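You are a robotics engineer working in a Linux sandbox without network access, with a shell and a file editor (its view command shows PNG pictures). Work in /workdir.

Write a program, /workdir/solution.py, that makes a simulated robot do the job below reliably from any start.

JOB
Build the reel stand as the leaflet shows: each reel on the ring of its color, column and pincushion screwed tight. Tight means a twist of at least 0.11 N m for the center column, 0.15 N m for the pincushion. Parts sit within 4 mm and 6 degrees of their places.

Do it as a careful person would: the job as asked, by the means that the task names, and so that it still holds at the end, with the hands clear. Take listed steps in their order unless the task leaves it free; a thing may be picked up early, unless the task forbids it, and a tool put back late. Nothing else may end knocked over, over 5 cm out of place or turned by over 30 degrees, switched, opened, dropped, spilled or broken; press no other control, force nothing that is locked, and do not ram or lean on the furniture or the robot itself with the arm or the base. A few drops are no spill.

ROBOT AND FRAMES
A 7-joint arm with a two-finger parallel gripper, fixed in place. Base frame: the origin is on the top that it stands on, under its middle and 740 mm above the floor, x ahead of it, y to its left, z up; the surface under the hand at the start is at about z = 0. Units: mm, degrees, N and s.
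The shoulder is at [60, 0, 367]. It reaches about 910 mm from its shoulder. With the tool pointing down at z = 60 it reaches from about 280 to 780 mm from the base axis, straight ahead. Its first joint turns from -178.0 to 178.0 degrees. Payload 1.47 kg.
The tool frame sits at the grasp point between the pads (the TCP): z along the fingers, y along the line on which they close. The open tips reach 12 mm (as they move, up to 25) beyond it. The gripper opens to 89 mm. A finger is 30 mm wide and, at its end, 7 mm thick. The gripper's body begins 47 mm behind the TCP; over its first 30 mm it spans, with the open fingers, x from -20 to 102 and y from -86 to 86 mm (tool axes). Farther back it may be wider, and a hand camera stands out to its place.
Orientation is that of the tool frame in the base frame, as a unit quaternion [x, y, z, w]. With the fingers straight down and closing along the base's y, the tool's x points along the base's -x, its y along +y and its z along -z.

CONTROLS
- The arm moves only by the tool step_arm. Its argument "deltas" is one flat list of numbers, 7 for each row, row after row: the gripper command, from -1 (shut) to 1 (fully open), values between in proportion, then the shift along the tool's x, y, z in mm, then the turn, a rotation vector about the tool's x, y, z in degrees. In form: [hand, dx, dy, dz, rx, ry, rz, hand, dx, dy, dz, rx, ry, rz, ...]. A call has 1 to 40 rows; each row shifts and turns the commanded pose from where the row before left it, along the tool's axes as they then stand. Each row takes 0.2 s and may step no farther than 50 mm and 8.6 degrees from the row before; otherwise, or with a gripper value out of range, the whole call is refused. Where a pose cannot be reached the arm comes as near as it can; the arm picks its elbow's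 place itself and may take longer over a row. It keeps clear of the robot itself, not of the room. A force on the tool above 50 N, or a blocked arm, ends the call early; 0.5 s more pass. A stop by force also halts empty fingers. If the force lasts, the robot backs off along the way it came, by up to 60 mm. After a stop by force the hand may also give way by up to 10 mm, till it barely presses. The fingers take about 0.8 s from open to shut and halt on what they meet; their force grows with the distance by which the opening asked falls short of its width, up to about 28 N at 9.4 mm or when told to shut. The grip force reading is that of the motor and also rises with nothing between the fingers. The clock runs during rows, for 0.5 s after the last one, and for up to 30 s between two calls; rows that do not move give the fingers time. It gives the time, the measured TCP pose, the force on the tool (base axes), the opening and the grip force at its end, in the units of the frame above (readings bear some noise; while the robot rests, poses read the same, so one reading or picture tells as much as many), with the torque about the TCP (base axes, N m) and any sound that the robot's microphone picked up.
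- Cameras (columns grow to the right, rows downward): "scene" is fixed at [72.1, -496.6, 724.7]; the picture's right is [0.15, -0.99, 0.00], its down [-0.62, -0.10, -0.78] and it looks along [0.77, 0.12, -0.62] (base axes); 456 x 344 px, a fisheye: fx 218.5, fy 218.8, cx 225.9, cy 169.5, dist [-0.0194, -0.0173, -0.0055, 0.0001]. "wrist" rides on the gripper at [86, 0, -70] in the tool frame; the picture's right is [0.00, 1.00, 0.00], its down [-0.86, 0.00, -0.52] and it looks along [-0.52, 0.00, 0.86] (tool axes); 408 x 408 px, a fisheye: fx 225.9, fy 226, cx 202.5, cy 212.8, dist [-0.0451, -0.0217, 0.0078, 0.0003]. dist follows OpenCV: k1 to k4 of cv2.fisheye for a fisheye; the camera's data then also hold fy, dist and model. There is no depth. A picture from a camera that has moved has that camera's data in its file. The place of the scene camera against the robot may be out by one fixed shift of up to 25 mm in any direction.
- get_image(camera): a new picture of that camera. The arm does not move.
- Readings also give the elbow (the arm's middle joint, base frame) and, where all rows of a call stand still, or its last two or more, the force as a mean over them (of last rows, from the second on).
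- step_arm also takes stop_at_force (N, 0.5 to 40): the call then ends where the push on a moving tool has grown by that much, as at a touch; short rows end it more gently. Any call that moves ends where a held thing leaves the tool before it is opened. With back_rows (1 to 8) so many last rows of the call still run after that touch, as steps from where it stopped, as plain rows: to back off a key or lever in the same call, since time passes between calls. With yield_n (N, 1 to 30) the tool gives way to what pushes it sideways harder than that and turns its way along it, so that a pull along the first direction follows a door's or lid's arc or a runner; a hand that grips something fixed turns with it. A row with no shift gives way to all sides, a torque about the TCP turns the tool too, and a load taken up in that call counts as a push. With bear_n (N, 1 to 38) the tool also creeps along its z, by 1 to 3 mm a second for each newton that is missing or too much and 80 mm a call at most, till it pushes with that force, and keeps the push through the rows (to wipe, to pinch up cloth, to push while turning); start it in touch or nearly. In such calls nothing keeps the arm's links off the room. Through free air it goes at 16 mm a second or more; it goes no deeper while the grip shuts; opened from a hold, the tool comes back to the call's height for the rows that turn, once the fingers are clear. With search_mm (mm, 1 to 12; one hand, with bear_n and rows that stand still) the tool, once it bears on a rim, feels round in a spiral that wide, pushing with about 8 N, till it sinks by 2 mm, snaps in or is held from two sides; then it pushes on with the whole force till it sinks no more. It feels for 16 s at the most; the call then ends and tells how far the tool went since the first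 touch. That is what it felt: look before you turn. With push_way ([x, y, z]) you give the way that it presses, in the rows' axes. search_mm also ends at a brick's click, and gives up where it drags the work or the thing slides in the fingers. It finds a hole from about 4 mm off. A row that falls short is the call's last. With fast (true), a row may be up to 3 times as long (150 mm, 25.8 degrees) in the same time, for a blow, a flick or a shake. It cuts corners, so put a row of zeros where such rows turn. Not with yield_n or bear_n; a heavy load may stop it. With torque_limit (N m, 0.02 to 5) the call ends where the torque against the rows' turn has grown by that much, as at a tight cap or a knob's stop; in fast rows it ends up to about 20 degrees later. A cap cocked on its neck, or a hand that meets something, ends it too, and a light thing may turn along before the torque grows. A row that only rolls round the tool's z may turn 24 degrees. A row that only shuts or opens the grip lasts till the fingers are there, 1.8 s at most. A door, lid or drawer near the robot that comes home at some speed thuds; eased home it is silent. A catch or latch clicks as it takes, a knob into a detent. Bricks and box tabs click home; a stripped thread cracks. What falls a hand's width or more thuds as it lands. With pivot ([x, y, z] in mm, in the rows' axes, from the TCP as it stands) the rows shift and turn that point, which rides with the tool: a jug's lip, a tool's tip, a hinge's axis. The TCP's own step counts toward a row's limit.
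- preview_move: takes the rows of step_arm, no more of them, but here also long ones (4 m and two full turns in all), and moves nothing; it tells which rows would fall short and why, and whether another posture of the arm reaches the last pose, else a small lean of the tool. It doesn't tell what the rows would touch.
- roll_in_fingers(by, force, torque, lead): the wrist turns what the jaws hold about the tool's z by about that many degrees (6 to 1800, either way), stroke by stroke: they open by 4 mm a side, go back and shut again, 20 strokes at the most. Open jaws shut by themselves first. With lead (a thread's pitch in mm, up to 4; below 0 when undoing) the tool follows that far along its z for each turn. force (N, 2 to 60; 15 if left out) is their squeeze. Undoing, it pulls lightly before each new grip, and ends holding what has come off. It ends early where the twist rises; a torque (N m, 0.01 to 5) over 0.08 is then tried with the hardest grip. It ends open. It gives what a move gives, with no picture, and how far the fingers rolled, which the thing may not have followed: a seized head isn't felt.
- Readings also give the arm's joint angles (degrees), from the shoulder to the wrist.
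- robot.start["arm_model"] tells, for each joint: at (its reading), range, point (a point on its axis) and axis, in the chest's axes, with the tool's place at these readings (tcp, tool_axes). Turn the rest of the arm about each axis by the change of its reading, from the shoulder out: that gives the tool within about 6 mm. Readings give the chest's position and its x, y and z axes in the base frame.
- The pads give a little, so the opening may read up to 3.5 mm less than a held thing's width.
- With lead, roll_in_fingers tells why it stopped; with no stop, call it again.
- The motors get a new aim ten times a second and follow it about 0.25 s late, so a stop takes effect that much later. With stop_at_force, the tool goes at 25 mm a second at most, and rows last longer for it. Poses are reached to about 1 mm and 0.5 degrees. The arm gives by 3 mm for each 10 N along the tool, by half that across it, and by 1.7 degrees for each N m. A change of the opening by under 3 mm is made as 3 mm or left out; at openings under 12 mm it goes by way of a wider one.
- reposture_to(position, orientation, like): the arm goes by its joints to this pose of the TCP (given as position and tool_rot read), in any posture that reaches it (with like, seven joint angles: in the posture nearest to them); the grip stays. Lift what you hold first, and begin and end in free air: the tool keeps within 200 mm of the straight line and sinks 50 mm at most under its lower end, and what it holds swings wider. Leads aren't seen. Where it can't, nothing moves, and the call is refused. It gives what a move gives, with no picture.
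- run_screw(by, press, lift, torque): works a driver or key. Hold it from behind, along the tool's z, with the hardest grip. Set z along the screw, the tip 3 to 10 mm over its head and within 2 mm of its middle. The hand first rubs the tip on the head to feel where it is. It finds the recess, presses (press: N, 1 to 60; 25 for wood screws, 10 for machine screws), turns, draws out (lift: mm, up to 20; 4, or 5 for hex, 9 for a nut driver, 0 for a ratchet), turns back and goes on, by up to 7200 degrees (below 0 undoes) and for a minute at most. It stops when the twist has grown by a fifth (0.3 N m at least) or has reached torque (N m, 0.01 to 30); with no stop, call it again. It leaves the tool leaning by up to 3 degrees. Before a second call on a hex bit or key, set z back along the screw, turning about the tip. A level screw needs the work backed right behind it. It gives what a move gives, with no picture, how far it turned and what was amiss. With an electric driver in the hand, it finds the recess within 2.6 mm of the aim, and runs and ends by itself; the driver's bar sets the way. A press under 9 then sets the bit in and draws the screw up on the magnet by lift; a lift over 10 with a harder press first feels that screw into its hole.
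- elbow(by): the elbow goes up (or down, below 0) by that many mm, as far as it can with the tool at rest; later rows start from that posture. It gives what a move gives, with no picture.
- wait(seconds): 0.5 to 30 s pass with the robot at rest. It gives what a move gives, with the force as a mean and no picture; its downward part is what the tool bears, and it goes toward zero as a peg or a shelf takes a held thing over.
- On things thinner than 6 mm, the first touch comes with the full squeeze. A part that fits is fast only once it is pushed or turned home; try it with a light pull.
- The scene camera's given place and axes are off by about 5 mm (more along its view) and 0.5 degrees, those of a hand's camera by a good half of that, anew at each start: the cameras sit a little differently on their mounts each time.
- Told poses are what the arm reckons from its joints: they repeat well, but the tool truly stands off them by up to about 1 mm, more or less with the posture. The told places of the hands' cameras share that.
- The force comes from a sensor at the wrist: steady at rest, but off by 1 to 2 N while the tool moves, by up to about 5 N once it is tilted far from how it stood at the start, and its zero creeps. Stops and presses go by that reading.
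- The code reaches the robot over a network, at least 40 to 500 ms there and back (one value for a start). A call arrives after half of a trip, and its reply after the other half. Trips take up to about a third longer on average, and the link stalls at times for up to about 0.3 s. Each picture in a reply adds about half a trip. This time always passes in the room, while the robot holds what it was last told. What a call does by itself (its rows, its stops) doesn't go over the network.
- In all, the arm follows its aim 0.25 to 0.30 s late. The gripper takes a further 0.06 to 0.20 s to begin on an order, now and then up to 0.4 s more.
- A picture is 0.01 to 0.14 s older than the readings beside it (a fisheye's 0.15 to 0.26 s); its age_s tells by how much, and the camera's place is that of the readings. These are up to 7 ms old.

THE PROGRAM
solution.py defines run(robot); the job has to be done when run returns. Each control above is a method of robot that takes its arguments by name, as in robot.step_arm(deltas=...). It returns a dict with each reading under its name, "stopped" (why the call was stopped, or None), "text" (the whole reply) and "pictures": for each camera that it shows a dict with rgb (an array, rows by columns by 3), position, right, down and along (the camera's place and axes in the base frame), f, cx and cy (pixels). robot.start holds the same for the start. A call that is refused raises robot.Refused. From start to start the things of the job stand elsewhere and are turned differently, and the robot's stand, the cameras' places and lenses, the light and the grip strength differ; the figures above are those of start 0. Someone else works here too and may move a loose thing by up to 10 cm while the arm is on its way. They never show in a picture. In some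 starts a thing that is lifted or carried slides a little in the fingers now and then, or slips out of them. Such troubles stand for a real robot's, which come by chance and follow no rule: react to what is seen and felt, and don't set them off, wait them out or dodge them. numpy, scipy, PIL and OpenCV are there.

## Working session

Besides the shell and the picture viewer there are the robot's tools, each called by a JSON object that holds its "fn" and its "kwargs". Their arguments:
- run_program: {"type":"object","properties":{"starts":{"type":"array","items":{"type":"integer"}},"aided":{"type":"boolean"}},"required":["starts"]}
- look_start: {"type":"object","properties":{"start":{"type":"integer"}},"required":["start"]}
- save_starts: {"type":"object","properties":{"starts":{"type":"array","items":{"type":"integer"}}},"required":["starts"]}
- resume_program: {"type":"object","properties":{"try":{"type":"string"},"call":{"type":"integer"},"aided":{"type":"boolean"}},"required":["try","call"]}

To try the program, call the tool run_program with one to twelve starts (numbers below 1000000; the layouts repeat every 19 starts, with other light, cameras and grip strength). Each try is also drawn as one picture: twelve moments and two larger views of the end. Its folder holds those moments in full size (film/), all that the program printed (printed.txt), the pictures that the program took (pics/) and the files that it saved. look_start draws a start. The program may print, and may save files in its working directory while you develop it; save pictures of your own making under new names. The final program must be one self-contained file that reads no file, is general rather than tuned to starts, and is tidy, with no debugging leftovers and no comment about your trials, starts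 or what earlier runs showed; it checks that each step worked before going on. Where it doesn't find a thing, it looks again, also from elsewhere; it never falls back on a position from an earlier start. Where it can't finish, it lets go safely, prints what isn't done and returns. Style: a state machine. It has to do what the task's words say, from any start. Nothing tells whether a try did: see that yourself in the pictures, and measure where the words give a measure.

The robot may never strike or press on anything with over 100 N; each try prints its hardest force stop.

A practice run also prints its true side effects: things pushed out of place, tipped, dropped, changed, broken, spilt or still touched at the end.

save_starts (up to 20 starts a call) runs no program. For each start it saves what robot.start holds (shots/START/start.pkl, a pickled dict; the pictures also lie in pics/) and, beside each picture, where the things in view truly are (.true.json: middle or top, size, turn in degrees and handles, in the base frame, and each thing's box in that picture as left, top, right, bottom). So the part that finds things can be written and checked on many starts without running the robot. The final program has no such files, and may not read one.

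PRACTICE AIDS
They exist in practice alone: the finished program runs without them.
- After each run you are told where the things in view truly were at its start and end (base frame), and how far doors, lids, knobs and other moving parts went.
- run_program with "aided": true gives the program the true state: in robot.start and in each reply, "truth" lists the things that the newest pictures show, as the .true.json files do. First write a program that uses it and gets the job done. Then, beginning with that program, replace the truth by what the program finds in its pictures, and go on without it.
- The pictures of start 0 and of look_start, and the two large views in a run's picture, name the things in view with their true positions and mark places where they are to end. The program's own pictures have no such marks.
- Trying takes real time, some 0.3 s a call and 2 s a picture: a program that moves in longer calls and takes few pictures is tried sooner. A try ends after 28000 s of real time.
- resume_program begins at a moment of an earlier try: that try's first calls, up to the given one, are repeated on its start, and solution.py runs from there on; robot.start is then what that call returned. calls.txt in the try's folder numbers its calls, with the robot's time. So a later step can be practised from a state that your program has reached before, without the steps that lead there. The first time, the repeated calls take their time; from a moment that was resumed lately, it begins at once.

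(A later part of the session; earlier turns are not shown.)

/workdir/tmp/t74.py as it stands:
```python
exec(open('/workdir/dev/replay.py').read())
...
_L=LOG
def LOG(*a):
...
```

```bash
cd /workdir; sed -n 331,641p src/h_job.py
```

```text
        arm.rise(arm.place[2] + 35, 10)
        return self.insert if self.purpose == FIT else self.set_down

    def drag(self):
        """Draws a part that the fingers cannot get round toward the open, with their shut tips on its top."""
        arm, self.misses = self.arm, 0
        if self.part.shape is ROD and self.part.tilt < 10:
            raise Trouble("the hand cannot get at it")
        place, frame, joints, shift = self.room.tug(self.part, arm.joints)
        arm.grip(0)
        self.go(place + 25 * UP, frame, joints)
        if arm.feel(place - 6 * UP, 2.5, 1.5) and arm.place[2] < place[2] + 6:
            arm.follow([(arm.place + shift, frame)], 2.0, bear_n=4, push_way=(-UP @ frame).tolist())
        arm.rise(arm.place[2] + 40, 10)
        return self.locate

    def set_down(self):
        """Puts the part on a free spot, from where it can be taken better."""
        arm, room, step = self.arm, self.room, self.step
        self.refit_held(self.snap())
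        for purpose, frame in ((self.purpose, arm.frame), (SHIFT, tool_frame(0, 0))):
            goals = room.goals(purpose, step, self.held, arm.place, frame)
            cost, goal, place, frame, joints = room.placings(self.held, step.width, goals, arm.joints)
            if cost < np.inf:
                break
        else:
            raise Trouble("there is no room to put it down")
        self.go(place + 35 * UP, frame, joints)
        self.refit_held(self.snap())
        place, frame = self.hold_at(goal)
        arm.move(place + 25 * UP, frame)
        if not arm.feel(place - 25 * UP, 2.5, 1.5) or arm.place[2] > place[2] + 12 + 3 * step.failures:
            room.ground.spots = room.ground.spots[length(room.ground.spots - goal.middle * [1, 1, 0]) > 70]
            raise Trouble("the spot is no bare table")
        part = self.in_hand()
        room.loose.append(part.moved(-part.lowest * UP))
        arm.move(arm.place + 0.5 * UP)
        self.let_go()
        return self.locate

    # -- states: putting a part on

    def gauge(self, goal):
        """A rod that has slid along its length looks much the same, so its end is felt for beside its hole."""
        arm = self.arm
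        place, _ = self.hold_at(goal, 10 * unit((goal.place - self.room.stand.foot.place) * [1, 1, 0]))
        arm.move(place + (arm.place[2] - place[2]) * UP)
        if arm.feel(place, 3, 2):
            rod = self.in_hand()
            self.held = rod.moved((DECK - rod.place[2]) * rod.axis).within(arm.place, arm.frame)
        arm.rise(arm.place[2] + 15)

    def line_up(self, seat, height, nudge):
        """Brings the held part over its seat (given on the foot) by sight. Returns the seat and the way from it
        to where the part enters."""
        arm, room = self.arm, self.room
        for _ in range(3):
            view = self.snap()
            part = self.refit_held(view)
            if not self.refit_stand([view], [part]):
                self.refind_stand()
                raise Trouble("the stand has moved")
            goal, mouth = seat.carried(room.stand.foot.place, room.stand.foot.frame), np.zeros(3)
            for rod in room.stand.parts:
                if rod.shape is ROD and seat.shape in REELS.values() and length((rod.place - goal.place)[:2]) < 10:
                    mouth = (rod.top - goal.place) * [1, 1, 0]
            place, frame = self.hold_at(goal, mouth + nudge + (height - goal.place[2]) * UP)
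            done = length((place - arm.place)[:2]) < 1.5 and abs(place[2] - arm.place[2]) < 3
            if arm.feel(place, 4, 4, frame):
                raise Trouble("it touched too early")
            if done:
                break
        return goal, mouth + nudge

    def lower(self, goal, mouth):
        """Lowers the held part from over its mouth toward its goal. Where it sticks halfway, it is shifted
        a little, or turned if it has more holes than one."""
        arm, step = self.arm, self.step
        depth, spins = step.entry - step.rest, (2.5, -2.5, 5, -5, 0, 0, 3.5, -3.5, 7, -7)
        legs = [mouth + (depth - 12) * UP, 0.7 * mouth + 20 * UP] if depth > LONG else []
        end, frame = self.hold_at(goal, (0 if legs else mouth) - 3 * UP)
        if not any(arm.feel(self.hold_at(goal, leg)[0], 3, 3) for leg in legs):
            arm.feel(end, 3, 2)
        for k, spin in enumerate(spins):
            above = self.in_hand().place[2] - step.rest
            if not 4 < above < depth - 14:
                break
            turned = goal.moved(0, spin * UP * bool(step.shape.fold))
            way = heading(137 * k)
            place, twisted = self.hold_at(turned, 2.5 * way if legs else mouth + 0.2 * min(k, 4) * way)
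            arm.move(arm.place + 2 * UP)
            arm.move(place + (above + 2) * UP, twisted)
            if not arm.feel(place + (above - 6) * UP, 3, 2):
                arm.feel(end, 3, 2, frame)

    def insert(self):
        """Lowers the part onto its seat; where it lands on a rim, tries again close by."""
        arm, room, step = self.arm, self.room, self.step
        depth, highest, taken = step.entry - step.rest, -np.inf, self.held.axis
        for attempt, nudge in enumerate(NUDGES):
            if attempt and depth > LONG:
                views = self.inspect(room.stand.foot.place + 85 * UP, 2)
                self.refit_stand(views)
                self.refit_rods(views)
            gauging = step.shape is ROD and (attempt + bool(step.failures)) % 2
            if not attempt or depth > LONG or gauging:
                cost, goal, place, frame, joints = room.placings(self.held, step.width, room.seats(step), arm.joints)
                if cost == np.inf:
                    raise Trouble("the hand has no room at the stand")
                seat = goal.within(room.stand.foot.place, room.stand.foot.frame)
                self.go(place + (depth + 40) * UP, frame, joints)
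                if gauging:
                    self.gauge(goal)
            across = unit(frame[:, 1] * [1, 1, 0])
            offset = step.play * (nudge[0] * np.cross(UP, across) + nudge[1] * across)
            goal, mouth = self.line_up(seat, step.entry + 12, offset)
            off_axis = angle(self.held.axis, -UP) > 4 or abs(self.held.place[0]) > 3
            if angle(self.held.axis, taken) > 15 or step.lead and off_axis:
                raise Trouble("it sits askew in the fingers")
            self.lower(goal, mouth)
            touched = arm.stopped
            above = self.refit_held(self.snap()).place[2] - step.rest
            if above < min(4, depth / 2) or above < min(7, highest - 0.8 * depth):
                arm.move(arm.place + 0.5 * UP)
                if step.lead:
                    return self.screw
                self.let_go()
                return self.check
            highest = max(highest, above)
            arm.feel(arm.place + (depth + 12 - above) * UP, 8, 4)
            if not touched:
                raise Trouble("the hand does not get down there")
        raise Trouble("it does not go on")

    def centre_on_screw(self, back=0, height=None):
        """Opens the fingers and sets the hand on the axis of the stand, rolled back by some degrees."""
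        arm = self.arm
        height = height or arm.place[2]
        arm.grip(self.step.width + 9)
        frame = tipped(-arm.frame[:, 2]).T @ arm.frame @ turn(-back * UP)
        arm.follow([(self.room.stand.foot.place + height * UP, frame)])

    def screw(self):
        """Runs the part down its thread, a few strokes at a time, till the twist rises."""
        arm, step = self.arm, self.step
        self.held, turns = None, (step.rest - step.home) / step.lead + 2
        if abs(arm.joints[5]) < STRAIGHT:
            return self.screw_by_strokes
        for by in [120] + [360] * int(turns + 0.5):
            arm.read(self.robot.roll_in_fingers(by=by, force=20, torque=0.13, lead=step.lead))
            if length((arm.place - self.room.stand.middle)[:2]) > 6:
                raise Trouble("the hand has drawn the stand aside")
            stopped = arm.stopped
            self.centre_on_screw()
            if stopped and by > 120:
                break
        return self.tighten

    def screw_by_strokes(self):
        """With the wrist nearly straight the hand does not keep its place while it rolls,
        so it is set on the axis anew for each quarter turn."""
        arm, step = self.arm, self.step
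        height = arm.place[2]
        for stroke in range(int(4 * (step.rest - step.home) / step.lead) + 10):
            self.centre_on_screw(90 * (arm.joints[6] > 0), height)
            arm.grip(step.width - 4)
            goal = self.room.stand.foot.place + (height - step.lead / 4) * UP
            if not arm.follow([(goal, arm.aim[1] @ turn(90 * UP))], torque_limit=0.13) and stroke:
                break
        return self.tighten

    def tighten(self):
        """Twists with the hardest grip till the part comes to a firm stop, and reads the twist at the wrist."""
        arm, step = self.arm, self.step
        for _ in range(3):
            self.centre_on_screw(back=70 * (arm.joints[6] > 100))
            slack, twists = arm.twist, []
            arm.grip(0)
            if abs(arm.width - step.width) > 4:
                raise Trouble("the fingers missed it")
            for _ in range(32):
                arm.follow([(arm.aim[0], arm.aim[1] @ turn(0.8 * UP))])
                twists.append(slack - arm.twist)
                if arm.stopped or twists[-1] > step.firm:
                    break
            step.twist = max(twists)
            if step.twist > min(step.firm, 2.4 * step.tight):
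                break
        self.let_go()
        return self.check

    def seated(self, seat, views):
        """The part of this step, fitted to the views near its seat."""
        step, others = self.step, self.room.stand.parts
        if step.shape is ROD:
            return self.leaning(seat, views, others)
        rises = np.outer(np.arange(0, step.rest - step.home + 1), UP)
        spin = max(range(-15, 16) if step.shape.fold else [0], key=lambda s: match(seat.moved(0, s * UP), views)[0])
        part = seat.moved(rises[match(seat, views, others, rises).argmax()], spin * UP)
        for _ in range(2):
            part = fit(part, views, [1, 1, 0.7, 0.5, 0.5, 0.1], others)
        return part

    def check(self):
        """Looks whether the part of this step sits at its place."""
        room, step = self.room, self.step
        views = self.inspect(room.home(step).middle, 2)
        if not self.refit_stand(views, [room.home(step)]):
            self.refind_stand()
            return self.check
        seat = room.home(step)
        part = self.seated(seat, views)
        off, spin = part.place - seat.place, turn_between(seat.frame, part.frame)[2] * bool(step.shape.fold)
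        shows = match(part, views, room.stand.parts)[0] >= max(0.7 * step.shape.sure, 0.33)
        if not shows or length(off[:2]) > 3.8 or part.tilt > 8:
            print(f"{step.name}: not at its place")
            self.look_around(seat, views)
            step.failures += 1
            return self.begin_step if step.failures < PATIENCE else self.give_up
        if abs(spin) > 2.5 + step.failures // 3 or step.lead and (off[2] > 3 or step.twist < 1.15 * step.tight):
            self.part = part
            return self.take_up
        print(f"{step.name}: in place, {length(off):.1f} mm and {part.tilt:.1f} degrees off"
              + f", tightened with {step.twist:.2f} N m" * bool(step.lead))
        room.stand = Stand(room.stand.parts + [part if step.shape is ROD else seat])
        if PLATE not in [body.shape for body in room.stand.parts]:
            self.refit_rods(views)
        room.loose = [body for body in room.loose if body.shape is not step.shape or step.shape is ROD]
        room.failed = []
        self.steps.pop(0)
        return self.begin_step

    def take_up(self):
        """Goes back to a part that is on the stand, but not yet tight or not square with the foot."""
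        arm, room, step, part = self.arm, self.room, self.step, self.part
        step.failures += 1
        if step.failures >= PATIENCE:
            return self.give_up
        held, seat = Body(step.shape, step.grips[0] * UP, turn([180, 0, 0])), room.home(step)
        seats = [seat.moved((part.place[2] - step.home) * UP, spin * UP) for spin in range(0, 360, 20)]
        cost, _, place, frame, joints = room.placings(held, step.width, seats, arm.joints)
        if cost == np.inf:
            raise Trouble("the hand has no room at the stand")
        arm.grip(step.width + 15)
        self.go(place + 70 * UP, frame, joints)
        if arm.feel(place, 4, 4):
            raise Trouble("the fingers met something above it")
        if step.lead:
            return self.screw
        arm.grip(0)
        arm.follow([(arm.aim[0], turn(turn_between(part.frame, seat.frame)[2] * UP) @ arm.aim[1])], swing=1.5)
        self.let_go()
        return self.check

    # -- states: trouble and the end

    def recover(self):
        """Gets clear after a failure and goes on from what is found."""
        arm, room, step = self.arm, self.room, self.step
        if not room.ground:
            return self.find_foot
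        arm.rest(2)
        if self.held and arm.width > step.width - 4:
            room.failed.append((arm.place, arm.frame))
            arm.rise(min(arm.place[2] + 30, 200), 10)
            if self.purpose == FIT and (step.failures % 2 or step.shape is ROD):
                return self.insert
            self.purpose = STAND_UP if step.failures % 4 < 3 else SHIFT
            return self.set_down
        self.begin_step()
        if self.held:
            self.haunts.insert(0, arm.place * [1, 1, 0])
            step.pickups = 0
        dropped, self.held = self.held, None
        if arm.place[2] < CRUISE + 60:
            self.let_go()
        if length((arm.place - room.stand.middle)[:2]) < 110 and (dropped or step.lead or step.shape is PLATE):
            step.failures -= 1
            return self.check
        return self.locate

    def review(self):
        """A last look at the whole stand."""
        stand = self.room.stand
        views = self.inspect(stand.middle + 50 * UP, 4, 200)
        self.refit_stand(views)
        for part in self.room.stand.parts[1:]:
            others = self.room.bodies(part)
            if part.shape not in (ROD, COLUMN) and match(part, views, others)[0] < 0.5 * part.shape.sure:
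                print(f"The {part.shape.name} no longer shows at its place.")
        return self.park

    def give_up(self):
        """Puts down what is held: on a free spot or, failing that, on what lies below."""
        arm, step = self.arm, self.step
        if self.held and arm.width > step.width - 4:
            self.purpose = SHIFT if step.failures % 2 else STAND_UP
            if step.failures < PATIENCE + 3:
                self.set_down()
            elif arm.feel(arm.place * [1, 1, 0], 3, 4):
                self.let_go()
        return self.park

    def park(self):
        """Takes the hand up and clear of the things."""
        self.arm.rise(HIGH - 40)
        return None


def run(robot):
    Job(robot).run()
```

```bash
cd /workdir; cat src/b_arm.py src/e_parts.py; cat tmp/t74.py tmp/t75.py; cat dev/replay.py
```

```text
# ---------------------------------------------------------------- the arm

class Chain:
    """Kinematics of the arm, for many poses at once."""

    def __init__(self, model):
        points = np.array([*model["point"], model["tcp"]], float)
        axes, tool = unit(model["axis"]), np.array(model["tool_axes"], float).T
        for j, reading in enumerate(model["at"]):
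            back = turn(-reading * axes[j])
            points[j + 1:] = (points[j + 1:] - points[j]) @ back.T + points[j]
            axes[j + 1:], tool = axes[j + 1:] @ back.T, back @ tool
        self.points, self.axes = points + SHOULDER * UP, axes
        self.tool = Rotation.from_matrix(tool).as_matrix()
        self.low, self.high = np.array(model["range"], float).T + np.outer([1, -1], [8, 8, 8, 0, 8, 8, 8])

    def forward(self, joints):
        """Joint points (the TCP last), joint axes and tool frame."""
        frame, points, axes = np.eye(3)[None], [np.tile(self.points[0], (len(joints), 1))], []
        for j, axis in enumerate(self.axes):
            frame = frame @ turn(joints[:, j, None] * axis)
            axes.append(frame @ axis)
            points.append(points[-1] + frame @ (self.points[j + 1] - self.points[j]))
        return np.stack(points, 1), np.stack(axes, 1), frame @ self.tool

    def step_toward(self, joints, places, frames, weights, free, drift=0.0):
        """One step of the free joints toward the poses. Weights tell how much a miss counts: along x, y and z,
        about them, and in the fold of the elbow. Returns the new joint angles and the misses."""
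        points, axes, reached = self.forward(joints)
        fold = np.minimum(FOLDED - joints[:, 3:4], 0)
        spin = turn_between(np.eye(3), frames @ reached.swapaxes(1, 2))
        miss = np.hstack([places - points[:, 7], spin, fold]) * weights
        slope = np.concatenate([np.radians(np.cross(axes, points[:, 7:] - points[:, :7])), axes,
                                (fold[..., None] < 0) * np.eye(7)[:, 3:4]], 2) * np.outer(free, weights)
        drift = (2 - joints) * drift
        rest = miss - (drift[:, None] @ slope)[:, 0]
        damped = slope.swapaxes(1, 2) @ slope + 1e-3 * np.eye(7)
        step = drift + (slope @ np.linalg.solve(damped, rest[..., None]))[..., 0]
        return np.clip(joints + step / np.maximum(1, abs(step).max(1, keepdims=True) / 20), self.low, self.high), miss

    def inverse(self, places, frames, joints=None):
        """Joint angles near the given ones, or else with the elbow up, and whether they reach the poses.
        Where the elbow would fold too far, it swings out to the side."""
        fresh = joints is None
        if fresh:
            joints = np.tile([0.0, 15, 0, 125, 0, 40, 0], (len(places), 1))
            joints[:, 0] = bearing(places - 250 * frames[:, :, 2] - SHOULDER)
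            joints[:, 6] = (joints[:, 0] - bearing(frames[:, :, 1]) + 90) % 360 - 180
        for remaining in range(28 if fresh else 14, 0, -1):
            drift = np.array([0, 0, 0.3, 0, 0.1, 0, 0]) * (fresh and remaining > 6)
            joints, miss = self.step_toward(joints, places, frames, [0.2, 0.2, 0.2, 1, 1, 1, 0.5], np.ones(7), drift)
        return joints, (length(miss[:, :6]) < 0.3) & (joints[:, 3] < FOLDED + 3.5)

    def raised(self, joints, height):
        """These postures with the tool lifted to a height. It may tilt for that, but the wrist never flips over."""
        points, _, frames = self.forward(joints)
        places = np.maximum(points[:, 7], [-np.inf, -np.inf, height])
        for _ in range(8):
            joints = self.step_toward(joints, places, frames, [0.6, 0.6, 2, 1, 1, 1, 6], [1, 1, 0, 1, 0, 1, 0])[0]
        return joints


class Arm:
    """Moves the tool, and keeps track of the commanded pose that the rows build on."""

    def __init__(self, robot):
        self.robot, self.chain, self.hand = robot, Chain(robot.start["arm_model"]), 1.0
        self.read(robot.start)

    def read(self, reply, aim=None):
        """Takes over the readings of a reply. The aim is kept if the tool has come close to it."""
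        self.place, self.frame = np.array(reply["position"], float), Rotation.from_quat(reply["tool_rot"]).as_matrix()
        self.joints, self.width = np.array(reply["joint angles"], float), reply["width"]
        self.force, self.twist = np.array(reply["contact_force"], float), self.frame[:, 2] @ reply["wrist_torque"]
        self.stopped, self.aim = reply["stopped"], (self.place, self.frame)
        if aim is not None and not self.stopped and self.near(*aim):
            self.aim = (aim[0] + 0.3 * (self.place - aim[0]), aim[1] @ turn(0.3 * turn_between(aim[1], self.frame)))

    def near(self, place, frame):
        return length(place - self.place) < 2.5 and length(turn_between(frame, self.frame)) < 1.5

    def follow(self, poses, step=35.0, swing=8.0, **options):
        """Runs straight from pose to pose; true if nothing stopped the tool."""
        rows, (place, frame) = [], self.aim
        for goal, goal_frame in poses:
            spin = turn_between(frame, goal_frame)
            count = int(max(length(goal - place) / step, length(spin) / swing)) + 1
            shift = (goal - place) / count
            for _ in range(count):
                row = [self.hand, *(shift @ frame), *(spin / count)]
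                place, frame = place + shift, frame @ turn(spin / count)
                rows.append((row, (place, frame)))
        for first in range(0, len(rows), 40):
            batch = rows[first:first + 40]
            self.read(self.robot.step_arm(deltas=[float(x) for row, _ in batch for x in row], **options), batch[-1][1])
            if self.stopped or length(self.place - batch[-1][1][0]) > 25:
                return False
        return True

    def move(self, place, frame=None, step=35.0):
        """A straight move through free air."""
        frame = self.aim[1] if frame is None else frame
        for _ in range(3):
            self.follow([(place, frame)], step)
            if self.stopped:
                raise Trouble(f"the arm was stopped ({self.stopped})")
            if self.near(place, frame):
                return
        raise Trouble("the arm does not reach its goal")

    def rise(self, height, step=35.0):
        """Goes straight up to a height, or as near to it as the joints allow."""
        if height > self.place[2] + 2:
            self.follow([(self.aim[0] + (height - self.place[2]) * UP, self.aim[1])], step)
            if self.stopped:
                raise Trouble(f"the arm was stopped ({self.stopped})")

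    def feel(self, place, force=3.0, step=2.0, frame=None):
        """A slow straight move that ends at a touch; true if it touched."""
        return not self.follow([(place, self.aim[1] if frame is None else frame)], step, stop_at_force=force)

    def swing(self, postures):
        """Goes from posture to posture with all joints turning evenly. After a stop it goes back one leg."""
        for posture in postures:
            before = self.joints
            self.take(posture)
            if reason := self.stopped:
                self.take(before)
                raise Trouble(f"the arm was stopped ({reason})")

    def take(self, posture):
        """Goes to a posture by the joints or, where that is refused, along a straight line."""
        points, _, frames = self.chain.forward(posture[None])
        place, frame = points[0, 7], frames[0]
        orientation = Rotation.from_matrix(frame).as_quat().tolist()
        try:
            reply = self.robot.reposture_to(position=place.tolist(), orientation=orientation, like=posture.tolist())
            self.read(reply, (place, frame))
        except self.robot.Refused:
            start = self.aim
            self.follow([(place, frame)])
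            if self.stopped or abs(self.joints - posture)[:4].max() > 20:
                self.follow([start])
                raise Trouble("the arm finds no way there")

    def rest(self, rows=1):
        """Stands still for some rows."""
        self.read(self.robot.step_arm(deltas=[self.hand, 0, 0, 0, 0, 0, 0] * rows), self.aim)

    def grip(self, opening):
        self.hand = float(np.clip(2 * opening / OPEN - 1, -1, 1))
        self.rest(1)
        self.rest(2)


# ---------------------------------------------------------------- the parts

RINGS = {GREEN: 41 * heading(0), RED: 41 * heading(120), BLUE: 41 * heading(240)}       # in the foot's frame
PEG = 65 * heading(180)
DECK = 26.2                                 # height of the foot's top
LEVELS = (0, 8, DECK)                       # table, board, foot

FOOT = Shape("foot", [(0, 0, 0), (83, 0, 0), (86, 4, 0), (84, 13, 0), (78.5, DECK, 0), (0, DECK, 0)],
             cue=(GREEN, RINGS[GREEN] + DECK * UP, 12), rests=[(0, 48, [0])], sure=0.8,
             discs=[(*at[:2], DECK, 22.4, tone) for tone, at in RINGS.items()], fold=1)
COLUMN = Shape("centre column",
               [(0, 0, BROWN), (12.9, 0, BROWN), (12.9, 13, BROWN), (11.6, 16, BROWN), (12.4, 22, BROWN),
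                (12, 47, BROWN), (11, 54, BROWN), (12.9, 57.5, BROWN), (12.9, 61.5, BROWN),
                (3.3, 61.5, BRASS), (3.3, 90, BRASS), (0, 90, 0)],
               cue=(BRASS, 76 * UP, 4), sure=0.7,
               rests=[(90, 40, LEVELS), (0, 1, LEVELS), (78, 30, [0]), (101, 30, [0])])
ROD = Shape("rod", [(0, 0, BRASS), (2, 0, BRASS), (3, 2, BRASS), (3, 85, BRASS), (2, 87, BRASS), (0, 87, 0)],
            cue=(BRASS, 44 * UP, 3), sure=0.42,
            rests=[(0, 1, [9]), (90, 60, LEVELS), (83, 60, [0]), (70, 60, [0])])
REELS = {tone: Shape(f"{name} reel",
                     [(0, 0, DARK), (5.1, 0, PALE), (17.2, 0, 0), (17.2, 3.5, 0), (16.4, 3.5, tone),
                      (16.4, 42.5, 0), (17.2, 42.5, 0), (17.2, 46, PALE), (5.1, 46, DARK), (0, 46, 0)],
                     cue=(tone, 23 * UP, 9), sure=0.75,
                     rests=[(0, 1, LEVELS), (90, 24, LEVELS),
                            (15, 8, [0]), (35, 12, [0]), (55, 16, [0]), (76, 20, [0])])
         for tone, name in ((GREEN, "green"), (RED, "red"), (BLUE, "blue"))}
THIMBLE = Shape("thimble", [(0, 0, 0), (9.8, 0, 0), (9, 3, 0), (7.7, 18, WHITE), (5.5, 21, WHITE), (0, 22, 0)],
                cue=(WHITE, 20 * UP, 4), sure=0.63,
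                rests=[(0, 1, LEVELS), (96, 16, LEVELS), (22, 8, [0]), (180, 1, LEVELS)])
PLATE = Shape("top plate",
              [(0, 0, BROWN), (52.3, 0, BROWN), (52.3, 6, BROWN), (16.7, 6, BROWN), (16.7, 18, BROWN),
               (4.4, 18, DARK), (0, 18, 0)],
              cue=(DARK, 6 * UP, 3), sure=0.75,
              rests=[(0, 8, (17, 8, 0)), (12, 12, (0, 8)), (25, 16, (0, 8))],
              discs=[(*at[:2], 6, 4.4, 0) for at in RINGS.values()], fold=3)
CUSHION = Shape("pincushion",
                [(0, 0, DARK), (3.8, 0, BROWN), (15, 0, BROWN), (26.3, 7.6, BROWN), (25.8, 17.5, RED),
                 (27.5, 22.5, RED), (27.5, 29.5, RED), (22.3, 38.3, RED), (5.8, 44.4, GREEN), (0, 45, 0)],
                cue=(RED, 28 * UP, 14), sure=0.8,
                rests=[(0, 1, LEVELS), *((tilt, 18, (0, 8)) for tilt in (15, 34, 60, 85, 120, 160)), (180, 1, LEVELS)])


class Step:
    """One part of the leaflet and how it is put on.

    Its bottom meets the stand at the height entry and ends at the height home, over spot. It is gripped at one
    of the heights grips, where it is width wide, with the hand leaning against its axis by lean at most. Its
    hole is felt for in steps of play. A screwed part rests on its thread at the height rest. It needs the twist
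    tight, and is twisted up to firm, so that it is at the end of its thread."""

    def __init__(self, name, shape, spot, entry, home, grips, width, lean, play,
                 rest=None, lead=0.0, tight=0.0, firm=0.0):
        self.name, self.shape, self.spot, self.entry, self.home = name, shape, spot, entry, home
        self.grips, self.width, self.lean, self.play = grips, width, lean, play
        self.rest, self.lead, self.tight, self.firm = rest or home, lead, tight, firm
        self.failures, self.pickups, self.twist = 0, 0, 0.0


def leaflet_steps():
    """The steps in the order of the leaflet."""
    middle = np.zeros(3)
    return [Step("centre column", COLUMN, middle, entry=41, home=DECK, grips=(52, 42, 32), width=25.5, lean=0,
                 play=1.4, rest=30, lead=1.5, tight=0.11, firm=0.36),
            *(Step(f"rod for the {REELS[tone].name}", ROD, at, entry=DECK, home=10, grips=(72, 80, 58, 44), width=6.1,
                   lean=90, play=1.5) for tone, at in RINGS.items()),
            *(Step(REELS[tone].name, REELS[tone], at, entry=97, home=DECK, grips=(40, 30, 48), width=33.4,
                   lean=30, play=2.2) for tone, at in RINGS.items()),
            Step("thimble", THIMBLE, PEG, entry=41, home=DECK, grips=(30, 22), width=17.9, lean=45, play=3.0),
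            Step("top plate", PLATE, middle, entry=116, home=86, grips=(32.5,), width=33.8, lean=0, play=1.4),
            Step("pincushion", CUSHION, middle, entry=116, home=104, grips=(28, 20), width=55.1, lean=0,
                 play=1.4, rest=111.5, lead=1.25, tight=0.15, firm=0.28)]


exec(open('/workdir/dev/replay.py').read())
import resource
_L=LOG
def LOG(*a):
    if str(a[0]).startswith('[') or 'find' in str(a[0]): _print(' '.join(map(str,a))[:40],rss())
_print(rss())
replay(sys.argv[1],int(sys.argv[2])); _print(rss())
exec(open('/workdir/dev/replay.py').read())
import tracemalloc,collections,functools
PK=collections.defaultdict(int); stack=[]
def wrap(owner,name,label):
    f=getattr(owner,name) if not isinstance(owner,dict) else owner[name]
    def g(*a,**k):
        cur,pk=tracemalloc.get_traced_memory()
        for s in stack: s[1]=max(s[1],pk)
        tracemalloc.reset_peak(); stack.append([cur,cur])
        try: return f(*a,**k)
        finally:
            pk=tracemalloc.get_traced_memory()[1]
            for s in stack: s[1]=max(s[1],pk)
            c,p=stack.pop(); PK[label]=max(PK[label],(p-c)>>20); PK['TOTAL']=max(PK['TOTAL'],(p-B[0])>>20)
    if isinstance(owner,dict): owner[name]=g
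    else: setattr(owner,name,g)
for n in 'grasps hand_clearance postures vantage route placings presses tug berths way_out'.split(): wrap(Room,n,n)
for n in 'seeds search seat_in_fingers find_leaflet calibrate table_hue fit amid_three'.split(): wrap(globals(),n,n)
wrap(View,'__init__','View'); wrap(View,'cut_out','cut_out'); wrap(Ground,'__init__','Ground')
f=Fake(sys.argv[1],int(sys.argv[2])); job=Dev(Spy(f)); tracemalloc.start(); B=[0]
try: job.run()
except Stop as e: _print('stopped',e)
_print(dict(PK), len(hand_points(50)[0]))
"""replay(run) runs the current source on the recorded replies; stop=call number raises Stop and returns the job."""
import sys,os,glob,pickle; os.environ['REPLAY']='1'
sys.path.insert(0,'/workdir/dev'); from mont import mont
exec(''.join(open(f).read() for f in sorted(glob.glob('/workdir/src/*.py'))+['/workdir/dev/hook.py']))
exec(open('/workdir/dev/data.py').read().split("def draw")[1].split("NAMES")[0].join(["def draw",""]))
View.__init__.__defaults__=(np.array([.135,-.24]),)
class Stop(BaseException): pass
class Fake:
    class Refused(Exception): pass
    def __init__(s,run,stop=10**9):
        s.start,s.rec=pickle.load(open(glob.glob(f'/workdir/runs/{run}*/rec.pkl')[0],'rb')); s.k=0; s.n=0; s.stop=stop
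    def __getattr__(s,name):
        def call(**k):
            if s.n>=s.stop or s.k>=len(s.rec) or s.rec[s.k][0]!=name: raise Stop(f'{s.n} {name}')
            r=s.rec[s.k][1]; s.k+=1
            if isinstance(r,str): raise s.Refused(r)
            s.n+=1
            if r.get('pictures'): r=dict(r,pictures={c:dict(p,rgb=cv2.imdecode(p['rgb'],1)) for c,p in r['pictures'].items()})
            return r
        return call
def replay(run,stop=10**9):
    job=Dev(Spy(Fake(run,stop)))
    try: job.run()
    except Stop as e: _print('stopped at',e)
    return job
def pictures(run):
    """call number -> (picture, width, place, frame, truth)"""
    f=Fake(run); out={}; n=0; last=f.start
    for name,r in f.rec:
        if isinstance(r,str): continue
        n+=1
        if 'width' in r: last=r
        if r.get('pictures'):
            p=r['pictures']['wrist']; out[n]=(dict(p,rgb=cv2.imdecode(p['rgb'],1)),last['width'],np.array(last['position']),Rotation.from_quat(last['tool_rot']).as_matrix(),r.get('truth'))
    return out
def mount_of(run):
    return np.array(eval([l for l in open(glob.glob(f'/workdir/runs/{run}*/log.txt')[0]) if l.startswith('  mount')][-1].split('mount')[1].split(']')[0]+']'))
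```

```bash
cd /workdir; cat src/d_shape.py; cat dev/hook.py; cat build.sh
```

```text
# ---------------------------------------------------------------- shapes

class Shape:
    """A turned part. Its profile runs from the middle of the bottom to the middle of the top, as rows of
    radius, height and the tone of the face that begins there. Discs are flat marks: x, y, height, radius, tone.
    The cue is the spot that shows best: tone, place and size. Rests are the ways it may lie: tilt, number of
    directions and heights of what it may lie on. A match above sure needs no second guess. Fold tells how often
    its marks repeat in one turn."""

    def __init__(self, name, profile, cue, rests, sure, discs=(), fold=0):
        self.name, self.cue, self.rests, self.sure, self.fold = name, cue, rests, sure, fold
        corners, tones = np.array([row[:2] for row in profile], float), [row[2] for row in profile]
        self.corners, (self.radius, self.height) = corners, corners.max(0)
        runs = np.diff(corners, axis=0)
        normals = unit(runs[:, ::-1] * [1, -1])
        rims, sides, spots = [], [], []
        for k, (radius, height) in enumerate(corners[:-1]):
            if radius > 0:
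                ways = self.around(radius)
                sharp = angle(normals[k - 1], normals[k]) > 50 or tones[k - 1] != tones[k]
                rims += [(radius * w + height * UP, np.cross(UP, w),
                          *(n[0] * w + n[1] * UP for n in normals[k - 1:k + 1]), sharp * UP) for w in ways]
            count = int(abs(runs[k, 1]) / 3.5)
            sides += [(*(corners[k] + runs[k] * (i + 0.5) / count), *normals[k]) for i in range(count)]
            count = int(length(runs[k]) / 9) + 1
            for r, h in corners[k] + np.outer((np.arange(count) + 0.5) / count, runs[k]) if tones[k] else ():
                spots += [(r * w + h * UP, normals[k, 0] * w + normals[k, 1] * UP, tones[k])
                          for w in self.around(r / 2.5)]
        for x, y, height, radius, tone in discs:
            centre = np.array([x, y, height])
            rims += [(centre + radius * w, np.cross(UP, w), UP, UP, UP) for w in self.around(radius)]
            spots += [(centre + share * radius * w, UP, tone)
                      for w in self.around(radius / 2.5) for share in (0.5, 0.87) if tone]
        self.rims, self.sides = np.array(rims), np.array(sides).reshape(-1, 4)
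        self.spots, self.spot_tones = np.array([s[:2] for s in spots]), np.array([s[2] for s in spots])
        section = np.vstack([corners, corners[::-1] * [-1, 1]]).astype(np.float32)
        radii, heights = np.arange(0, self.radius + 20, 0.5), np.arange(-20, self.height + 20, 0.5)
        self.gaps = np.float32([[-cv2.pointPolygonTest(section, (r, h), True) for r in radii] for h in heights])

    @staticmethod
    def around(radius):
        """Level directions, the more the wider the circle."""
        return heading(np.linspace(0, 360, int(np.clip(1.8 * radius, 10, 60)), endpoint=False))

    def gap(self, points):
        """Distance of points (own frame) from the surface, below zero inside."""
        at = np.stack([np.hypot(points[..., 0], points[..., 1]), points[..., 2] + 20], -1)
        near = np.clip(at, 0, (np.array(self.gaps.shape[::-1]) - 1.01) / 2)
        return sample(self.gaps, 2 * near) + length(at - near)

    def outline(self, eye):
        """Points and tangents of the edges that face an eye (all in the own frame)."""
        points, tangents, before, after, sharp = self.rims.swapaxes(0, 1)
        first, second = (((eye - points) * n).sum(1) > 0 for n in (before, after))
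        keep = (first != second) | (first & (sharp[:, 2] > 0))
        points, tangents = [points[keep]], [tangents[keep]]
        r, h, outward, upward = self.sides.T
        cosine = (r - upward * (eye[2] - h) / outward) / (np.hypot(*eye[:2]) + 1e-9)
        r, h, outward, upward, cosine = np.c_[self.sides, cosine][abs(cosine) < 1].T[..., None]
        for side in (-1, 1):
            ways = heading(bearing(eye) + side * np.degrees(np.arccos(cosine[:, 0])))
            points.append(r * ways + h * UP)
            tangents.append(outward * UP - upward * ways)
        return np.vstack(points), np.vstack(tangents)


class Body:
    """A shape at a pose: place is the middle of its bottom, the frame's z its axis."""

    def __init__(self, shape, place, frame=np.eye(3)):
        self.shape, self.place, self.frame, self.axis = shape, np.array(place, float), frame, frame[:, 2]
        self.middle, self.top = self.at(shape.height / 2), self.at(shape.height)
        self.tilt, self.reach = angle(self.axis, UP), np.hypot(shape.radius, shape.height / 2)
        self.lowest = self.place[2] + (shape.corners @ [-np.hypot(*self.axis[:2]), self.axis[2]]).min()

    def at(self, height):
        return self.place + height * self.axis

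    def moved(self, shift, spin=np.zeros(3)):
        """This body shifted, and turned about its middle."""
        frame = turn(spin) @ self.frame
        return Body(self.shape, self.middle + shift - self.shape.height / 2 * frame[:, 2], frame)

    def within(self, place, frame):
        """This body's pose in the axes of another frame."""
        return Body(self.shape, (self.place - place) @ frame, frame.T @ self.frame)

    def carried(self, place, frame):
        """The reverse of within."""
        return Body(self.shape, place + frame @ self.place, frame @ self.frame)

    def gap(self, points):
        return self.shape.gap((points - self.place) @ self.frame)

    def hides(self, points, eye):
        """Which points this body covers as seen from an eye."""
        rays, reach = unit(eye - points), self.reach
        closest = ((self.middle - points) * rays).sum(1)
        hidden = (length(points + closest[:, None] * rays - self.middle) < reach) & (closest > -reach)
        steps = np.maximum(closest[hidden, None] - reach, 1.0) + np.arange(0, 2 * reach, 3.0)
        hidden[hidden] = (self.gap(points[hidden, None] + steps[..., None] * rays[hidden, None]) < -0.3).any(1)
        return hidden

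    def in_sight(self, view, points, others):
        """Which points a view shows, with this body and the others in the way."""
        keep = view.shows(points)
        for body in (self, *others):
            keep[keep] = ~body.hides(points[keep], view.eye)
        return keep

    def outline(self, view, others=()):
        """Points and tangents of the edges that a view should show."""
        points, tangents = (p @ self.frame.T for p in self.shape.outline((view.eye - self.place) @ self.frame))
        keep = self.in_sight(view, points + self.place, others)
        return points[keep] + self.place, tangents[keep]

    def surface(self, view, others=()):
        """Points and tones of the faces that a view should show."""
        points, normals = self.shape.spots.swapaxes(0, 1) @ self.frame.T
        points = points + self.place
        keep = (unit(view.eye - points) * normals).sum(1) > 0.25
        keep[keep] = self.in_sight(view, points[keep], others)
        return points[keep], self.shape.spot_tones[keep]


class Stand:
    """The foot and the parts on it, seen and moved as one body."""

    def __init__(self, parts):
        self.parts, self.foot, self.shape, self.middle = parts, parts[0], parts[0].shape, parts[0].middle

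    def moved(self, shift, spin=np.zeros(3)):
        rotation = turn(spin)
        return Stand([Body(p.shape, self.middle + shift + rotation @ (p.place - self.middle), rotation @ p.frame)
                      for p in self.parts])

    def gather(self, method, view, others):
        found = [method(p, view, [b for b in (*self.parts, *others) if b is not p]) for p in self.parts]
        return [np.concatenate(column) for column in zip(*found)]

    def outline(self, view, others=()):
        return self.gather(Body.outline, view, others)

    def surface(self, view, others=()):
        return self.gather(Body.surface, view, others)


def fit(body, views, slack, others=(), reaches=(5, 3, 2, 2), axes=np.eye(3)):
    """Shifts and turns a body till its outline lies on the edges in the views. Slack tells how far it may
    well go: three shifts and three turns, along the given axes."""
    start, total, scale = body, np.zeros(6), np.kron(np.eye(2), axes) * slack
    for reach in reaches if views else ():
        rates, offsets, weights = [], [], []
        for view in views:
            points, tangents = body.outline(view, others)
            pixels, normals = view.trace(points, tangents)
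            offset, weight = view.nearest_edges(pixels, normals, reach)
            rate = (view.pixel_rates(points) * normals[:, None]).sum(2)
            rates.append(np.hstack([rate, np.radians(np.cross(points - body.middle, rate))]) @ scale)
            offsets.append(offset)
            weights.append(weight)
        rates, offsets, weights, step = np.vstack(rates), np.hstack(offsets), np.hstack(weights), np.zeros(6)
        for width in (reach, reach / 2, reach / 3, reach / 4):
            trust = rates.T * weights / (1 + ((offsets - rates @ step) / width) ** 2)
            step = np.linalg.solve(trust @ rates + np.eye(6), trust @ offsets - total)
        total += step
        body = start.moved(*(scale @ total).reshape(2, 3))
    return body


def calibrate(foot, views, mount):
    """Finds how the camera sits on its mount, and the foot's pose, from views of the foot from several sides."""
    for reach in (9, 6, 3, 2):
        edges = []
        for view in views:
            points, tangents = foot.outline(view)
            flat = (points[:, 2] > foot.top[2] - 0.5) & (length(points - foot.top) < 70)
            pixels, normals = view.trace(points[flat], tangents[flat])
            offset, weight = view.nearest_edges(pixels, normals, reach)
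            edges.append((points[flat] - foot.place, pixels + offset[:, None] * normals, normals * weight[:, None]))

        def misses(x):
            found = [x[:6] / [4, 4, 4, 1, 1, 1]]
            for view, (points, pixels, normals) in zip(views, edges):
                view.remount(x[:6])
                expected = view.pixels(foot.place + [*x[6:8], 0] + points @ turn(x[8] * UP).T)
                found.append(((expected - pixels) * normals).sum(1))
            return np.hstack(found)

        x = least_squares(misses, np.r_[mount, 0, 0, 0], loss="soft_l1", f_scale=reach / 6).x
        mount, foot, error = x[:6], foot.moved([*x[6:8], 0], x[8] * UP), np.median(abs(misses(x)))
    return mount, foot, error




# ================= dev hook =================
HELD = []; RESUME = None
import copy, pickle, time, traceback, sys, os
np.set_printoptions(precision=1, suppress=True, linewidth=200)
class Spy:
    def __init__(s, robot):
        s.r, s.start, s.Refused, s.rec, s.truth, s.t, s.n = robot, robot.start, robot.Refused, [], robot.start.get('truth'), 0, 0
    def __getattr__(s, name):
        f = getattr(s.r, name)
        def call(**k):
            try: o = f(**k)
            except s.Refused as e:
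                s.rec.append((name, str(e))); LOG('   REFUSED', name, str(e)[:80]); raise
            s.n += 1; s.t = o.get('t', s.t); r = dict(o)
            if o.get('pictures'):
                s.truth = o.get('truth'); r['pictures'] = {c: dict(p, rgb=cv2.imencode('.png', p['rgb'])[1]) for c, p in o['pictures'].items()}
            if o.get('stopped'): LOG('   stop', name, o['stopped'][:70], np.array(o['position']), np.array(o['contact_force']), np.round(o['wrist_torque'], 2).tolist(), o['width'])
            for l in o.get('text', '').split('\n'):
                if 'sound' in l or 'heard' in l or 'rolled' in l: LOG('   ', l[:160])
            s.rec.append((name, r)); return o
        return call
LINES = []
def LOG(*a):
    LINES.append(' '.join(f'{x:.2f}' if isinstance(x, float) else str(x) for x in a))
    if os.environ.get('ECHO'): sys.__stdout__.write(LINES[-1] + '\n')
TN = {'foot': 'stand foot', 'centre column': 'center column', 'rod': 'brass rod', 'thimble': 'thimble', 'top plate': 'top plate', 'pincushion': 'pincushion'}
def vs_truth(spy, b):
    L = [t for t in spy.truth or [] if t['name'] == TN.get(b.shape.name, 'cotton reel')]
    if not L: return ''
    c = b.middle + 7.5 * UP * (b.shape is FOOT); t = min(L, key=lambda t: length(c - t['centre']))
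    return f"T{c - t['centre']} tilt {b.tilt:.0f}/{t['tilt']}"
def in_tool(spy, arm, b):
    L = [t for t in spy.truth or [] if t['name'] == TN.get(b.shape.name, 'cotton reel')]
    if not L: return ''
    t = min(L, key=lambda t: length(b.middle - t['centre'])); return (t['centre'] - arm.place) @ arm.frame
_print = print
def print(*a):
    LOG('##', *a)
    if 'Not done' in str(a[0]) or 'built' in str(a[0]): _print(*a)
class Dev(Job):
    def run(self):
        state = self.resumed() if RESUME else self.find_foot
        while state:
            LOG(f'[{self.robot.n} {self.robot.t:.0f}s]', state.__name__, self.steps[0].name if self.steps else '')
            try: state = state()
            except Exception as trouble:
                if not isinstance(trouble, (Trouble, self.robot.Refused)): LOG(traceback.format_exc()); _print(traceback.format_exc()[-500:])
                state = None if state == self.park else self.note(trouble)
        print(f"Not done: {', '.join(step.name for step in self.steps)}." if self.steps else "The reel stand is built.")
    def resumed(self):
        d, r = RESUME, self.room; SH = {s.name: s for s in [FOOT, COLUMN, ROD, THIMBLE, PLATE, CUSHION, *REELS.values()]}; B = lambda t: Body(SH[t[0]], t[1], t[2])
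        r.stand = Stand([B(t) for t in d['stand']]); r.loose = [B(t) for t in d['loose']] + [B(t) for t in d.get('extra', [])]
        r.leaflet = Leaflet(*d['leaflet']); r.rack = d['rack'] and Box(*d['rack']); r.ground = Ground.__new__(Ground); r.ground.__dict__.update(d['ground']); r.fence()
        self.hue = d.get('hue', np.array([.135, -.24])); self.mount, self.floor, self.steps = d['mount'], CRUISE, self.steps[-d['left']:]; LOG('  mount', np.round(self.mount, 2).tolist())
        self.arm.hand = float(np.clip(2 * self.arm.width / OPEN - 1, -1, 1))
        if 'prepare' in d: exec(d['prepare'], globals(), dict(self=self))
        if d.get('held'): self.held, self.arm.hand = Body(self.step.shape, *d['held']), -1.0
        if d.get('only'): self.steps = self.steps[:d['only']]
        return getattr(self, d.get('state', 'begin_step'))
    def measure_foot(self):
        r = Job.measure_foot(self); LOG('  hue', self.hue.round(2).tolist()); LOG('  mount', np.round(self.mount, 2).tolist(), len(self.views), vs_truth(self.robot, self.room.stand.foot), [(l.front, round(l.yaw)) for l in self.room.screens[1:]]); return r
    def survey(self):
        r = Job.survey(self); LOG('  loose', [(b.shape.name[:4], b.middle.round().astype(int).tolist(), round(b.tilt)) for b in self.room.loose]); return r
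    def pick(self):
        LOG('  part', self.part.middle, vs_truth(self.robot, self.part))
        r = Job.pick(self)
        if self.held: LOG('  held', self.held.middle, round(angle(self.held.axis, -UP), 1), 'w', self.arm.width, 'purpose', self.purpose, self.arm.joints.round())
        else: LOG('## DRAG')
        return r
    def refit_held(self, view):
        h = self.held; p = Job.refit_held(self, view); tt = in_tool(self.robot, self.arm, p)
        HELD.append((self.robot.n, self.step.name, h.place, h.frame, self.mount, 1))
        if len(tt) and length(tt - h.middle) > 2.3: LOG('## SLID', (tt - h.middle).round().astype(int), 'left %.0f' % length(tt - self.held.middle))
        elif len(tt) and length(tt - self.held.middle) > 2.3: LOG('## BADFIT', (tt - self.held.middle).round().astype(int))
        LOG('  inhand', self.held.middle - h.middle, turn_between(np.eye(3), self.held.frame @ h.frame.T), 'm', float(match(p, [view])[0]), vs_truth(self.robot, p)); return p
    def refit_stand(self, views, others=()):
        s = self.room.stand; ok = Job.refit_stand(self, views, others); n = self.room.stand
        LOG('  stand', (n.middle - s.middle)[:2], round(turn_between(s.foot.frame, n.foot.frame)[2], 1), 'm', float(match(n, views, [*others, *self.room.loose])[0]), ok, vs_truth(self.robot, n.foot)); return ok
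    def refit_rods(self, views):
        Job.refit_rods(self, views); R = [r for r in self.room.stand.parts if r.shape is ROD]
        if R: LOG('  rods', *[f'{(r.top - r.place)[:2]} {vs_truth(self.robot, r)}' for r in R])
    def gauge(self, goal):
        h = self.held; Job.gauge(self, goal); LOG('## GAUGE', (self.held.place - h.place).round(1))
    def lower(self, goal, mouth):
        Job.lower(self, goal, mouth); LOG('  lower: mouth', mouth[:2], 'above', float(self.held.carried(self.arm.place, self.arm.frame).place[2] - self.step.rest))
    def let_go(self):
        LOG('  letgo', self.held.carried(self.arm.place, self.arm.frame).place if self.held else '', self.arm.joints.round()); Job.let_go(self)
_find = find
def find(shape, *a, **k):
    r = _find(shape, *a, **k); LOG('   find', shape.name, [(round(float(s), 2), b.middle.round().astype(int).tolist(), round(b.tilt)) for s, b in r[:3]]); return r
_match = match
def match(body, views, *a, **k):
    r = _match(body, views, *a, **k); f = sys._getframe(1).f_code.co_name
    if f in ('pick', 'check', 'review', 'refit_loose') and len(r) == 1: LOG('   match', f, body.shape.name, float(r[0]))
    return r
def run(robot):
    if RESUME: robot.start.update(arm_model=RESUME['model'], pictures={'scene': {'position': RESUME['cam']}})
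    spy = Spy(robot); t0 = time.process_time()
    try: Dev(spy).run()
    except Exception:
        LOG(traceback.format_exc()); _print(traceback.format_exc()[-700:])
    LOG('cpu', round(time.process_time() - t0))
    if not os.environ.get('REPLAY'):
        open('log.txt', 'w').write('\n'.join(LINES) + '\n'); pickle.dump((robot.start, spy.rec), open('rec.pkl', 'wb')); pickle.dump(HELD, open('held.pkl', 'wb'))
#!/bin/sh
cd /workdir; cat src/*.py > solution.py; [ "$1" = final ] || cat dev/hook.py >> solution.py; python3 -c "compile(open('solution.py').read(),'s','exec')"
```

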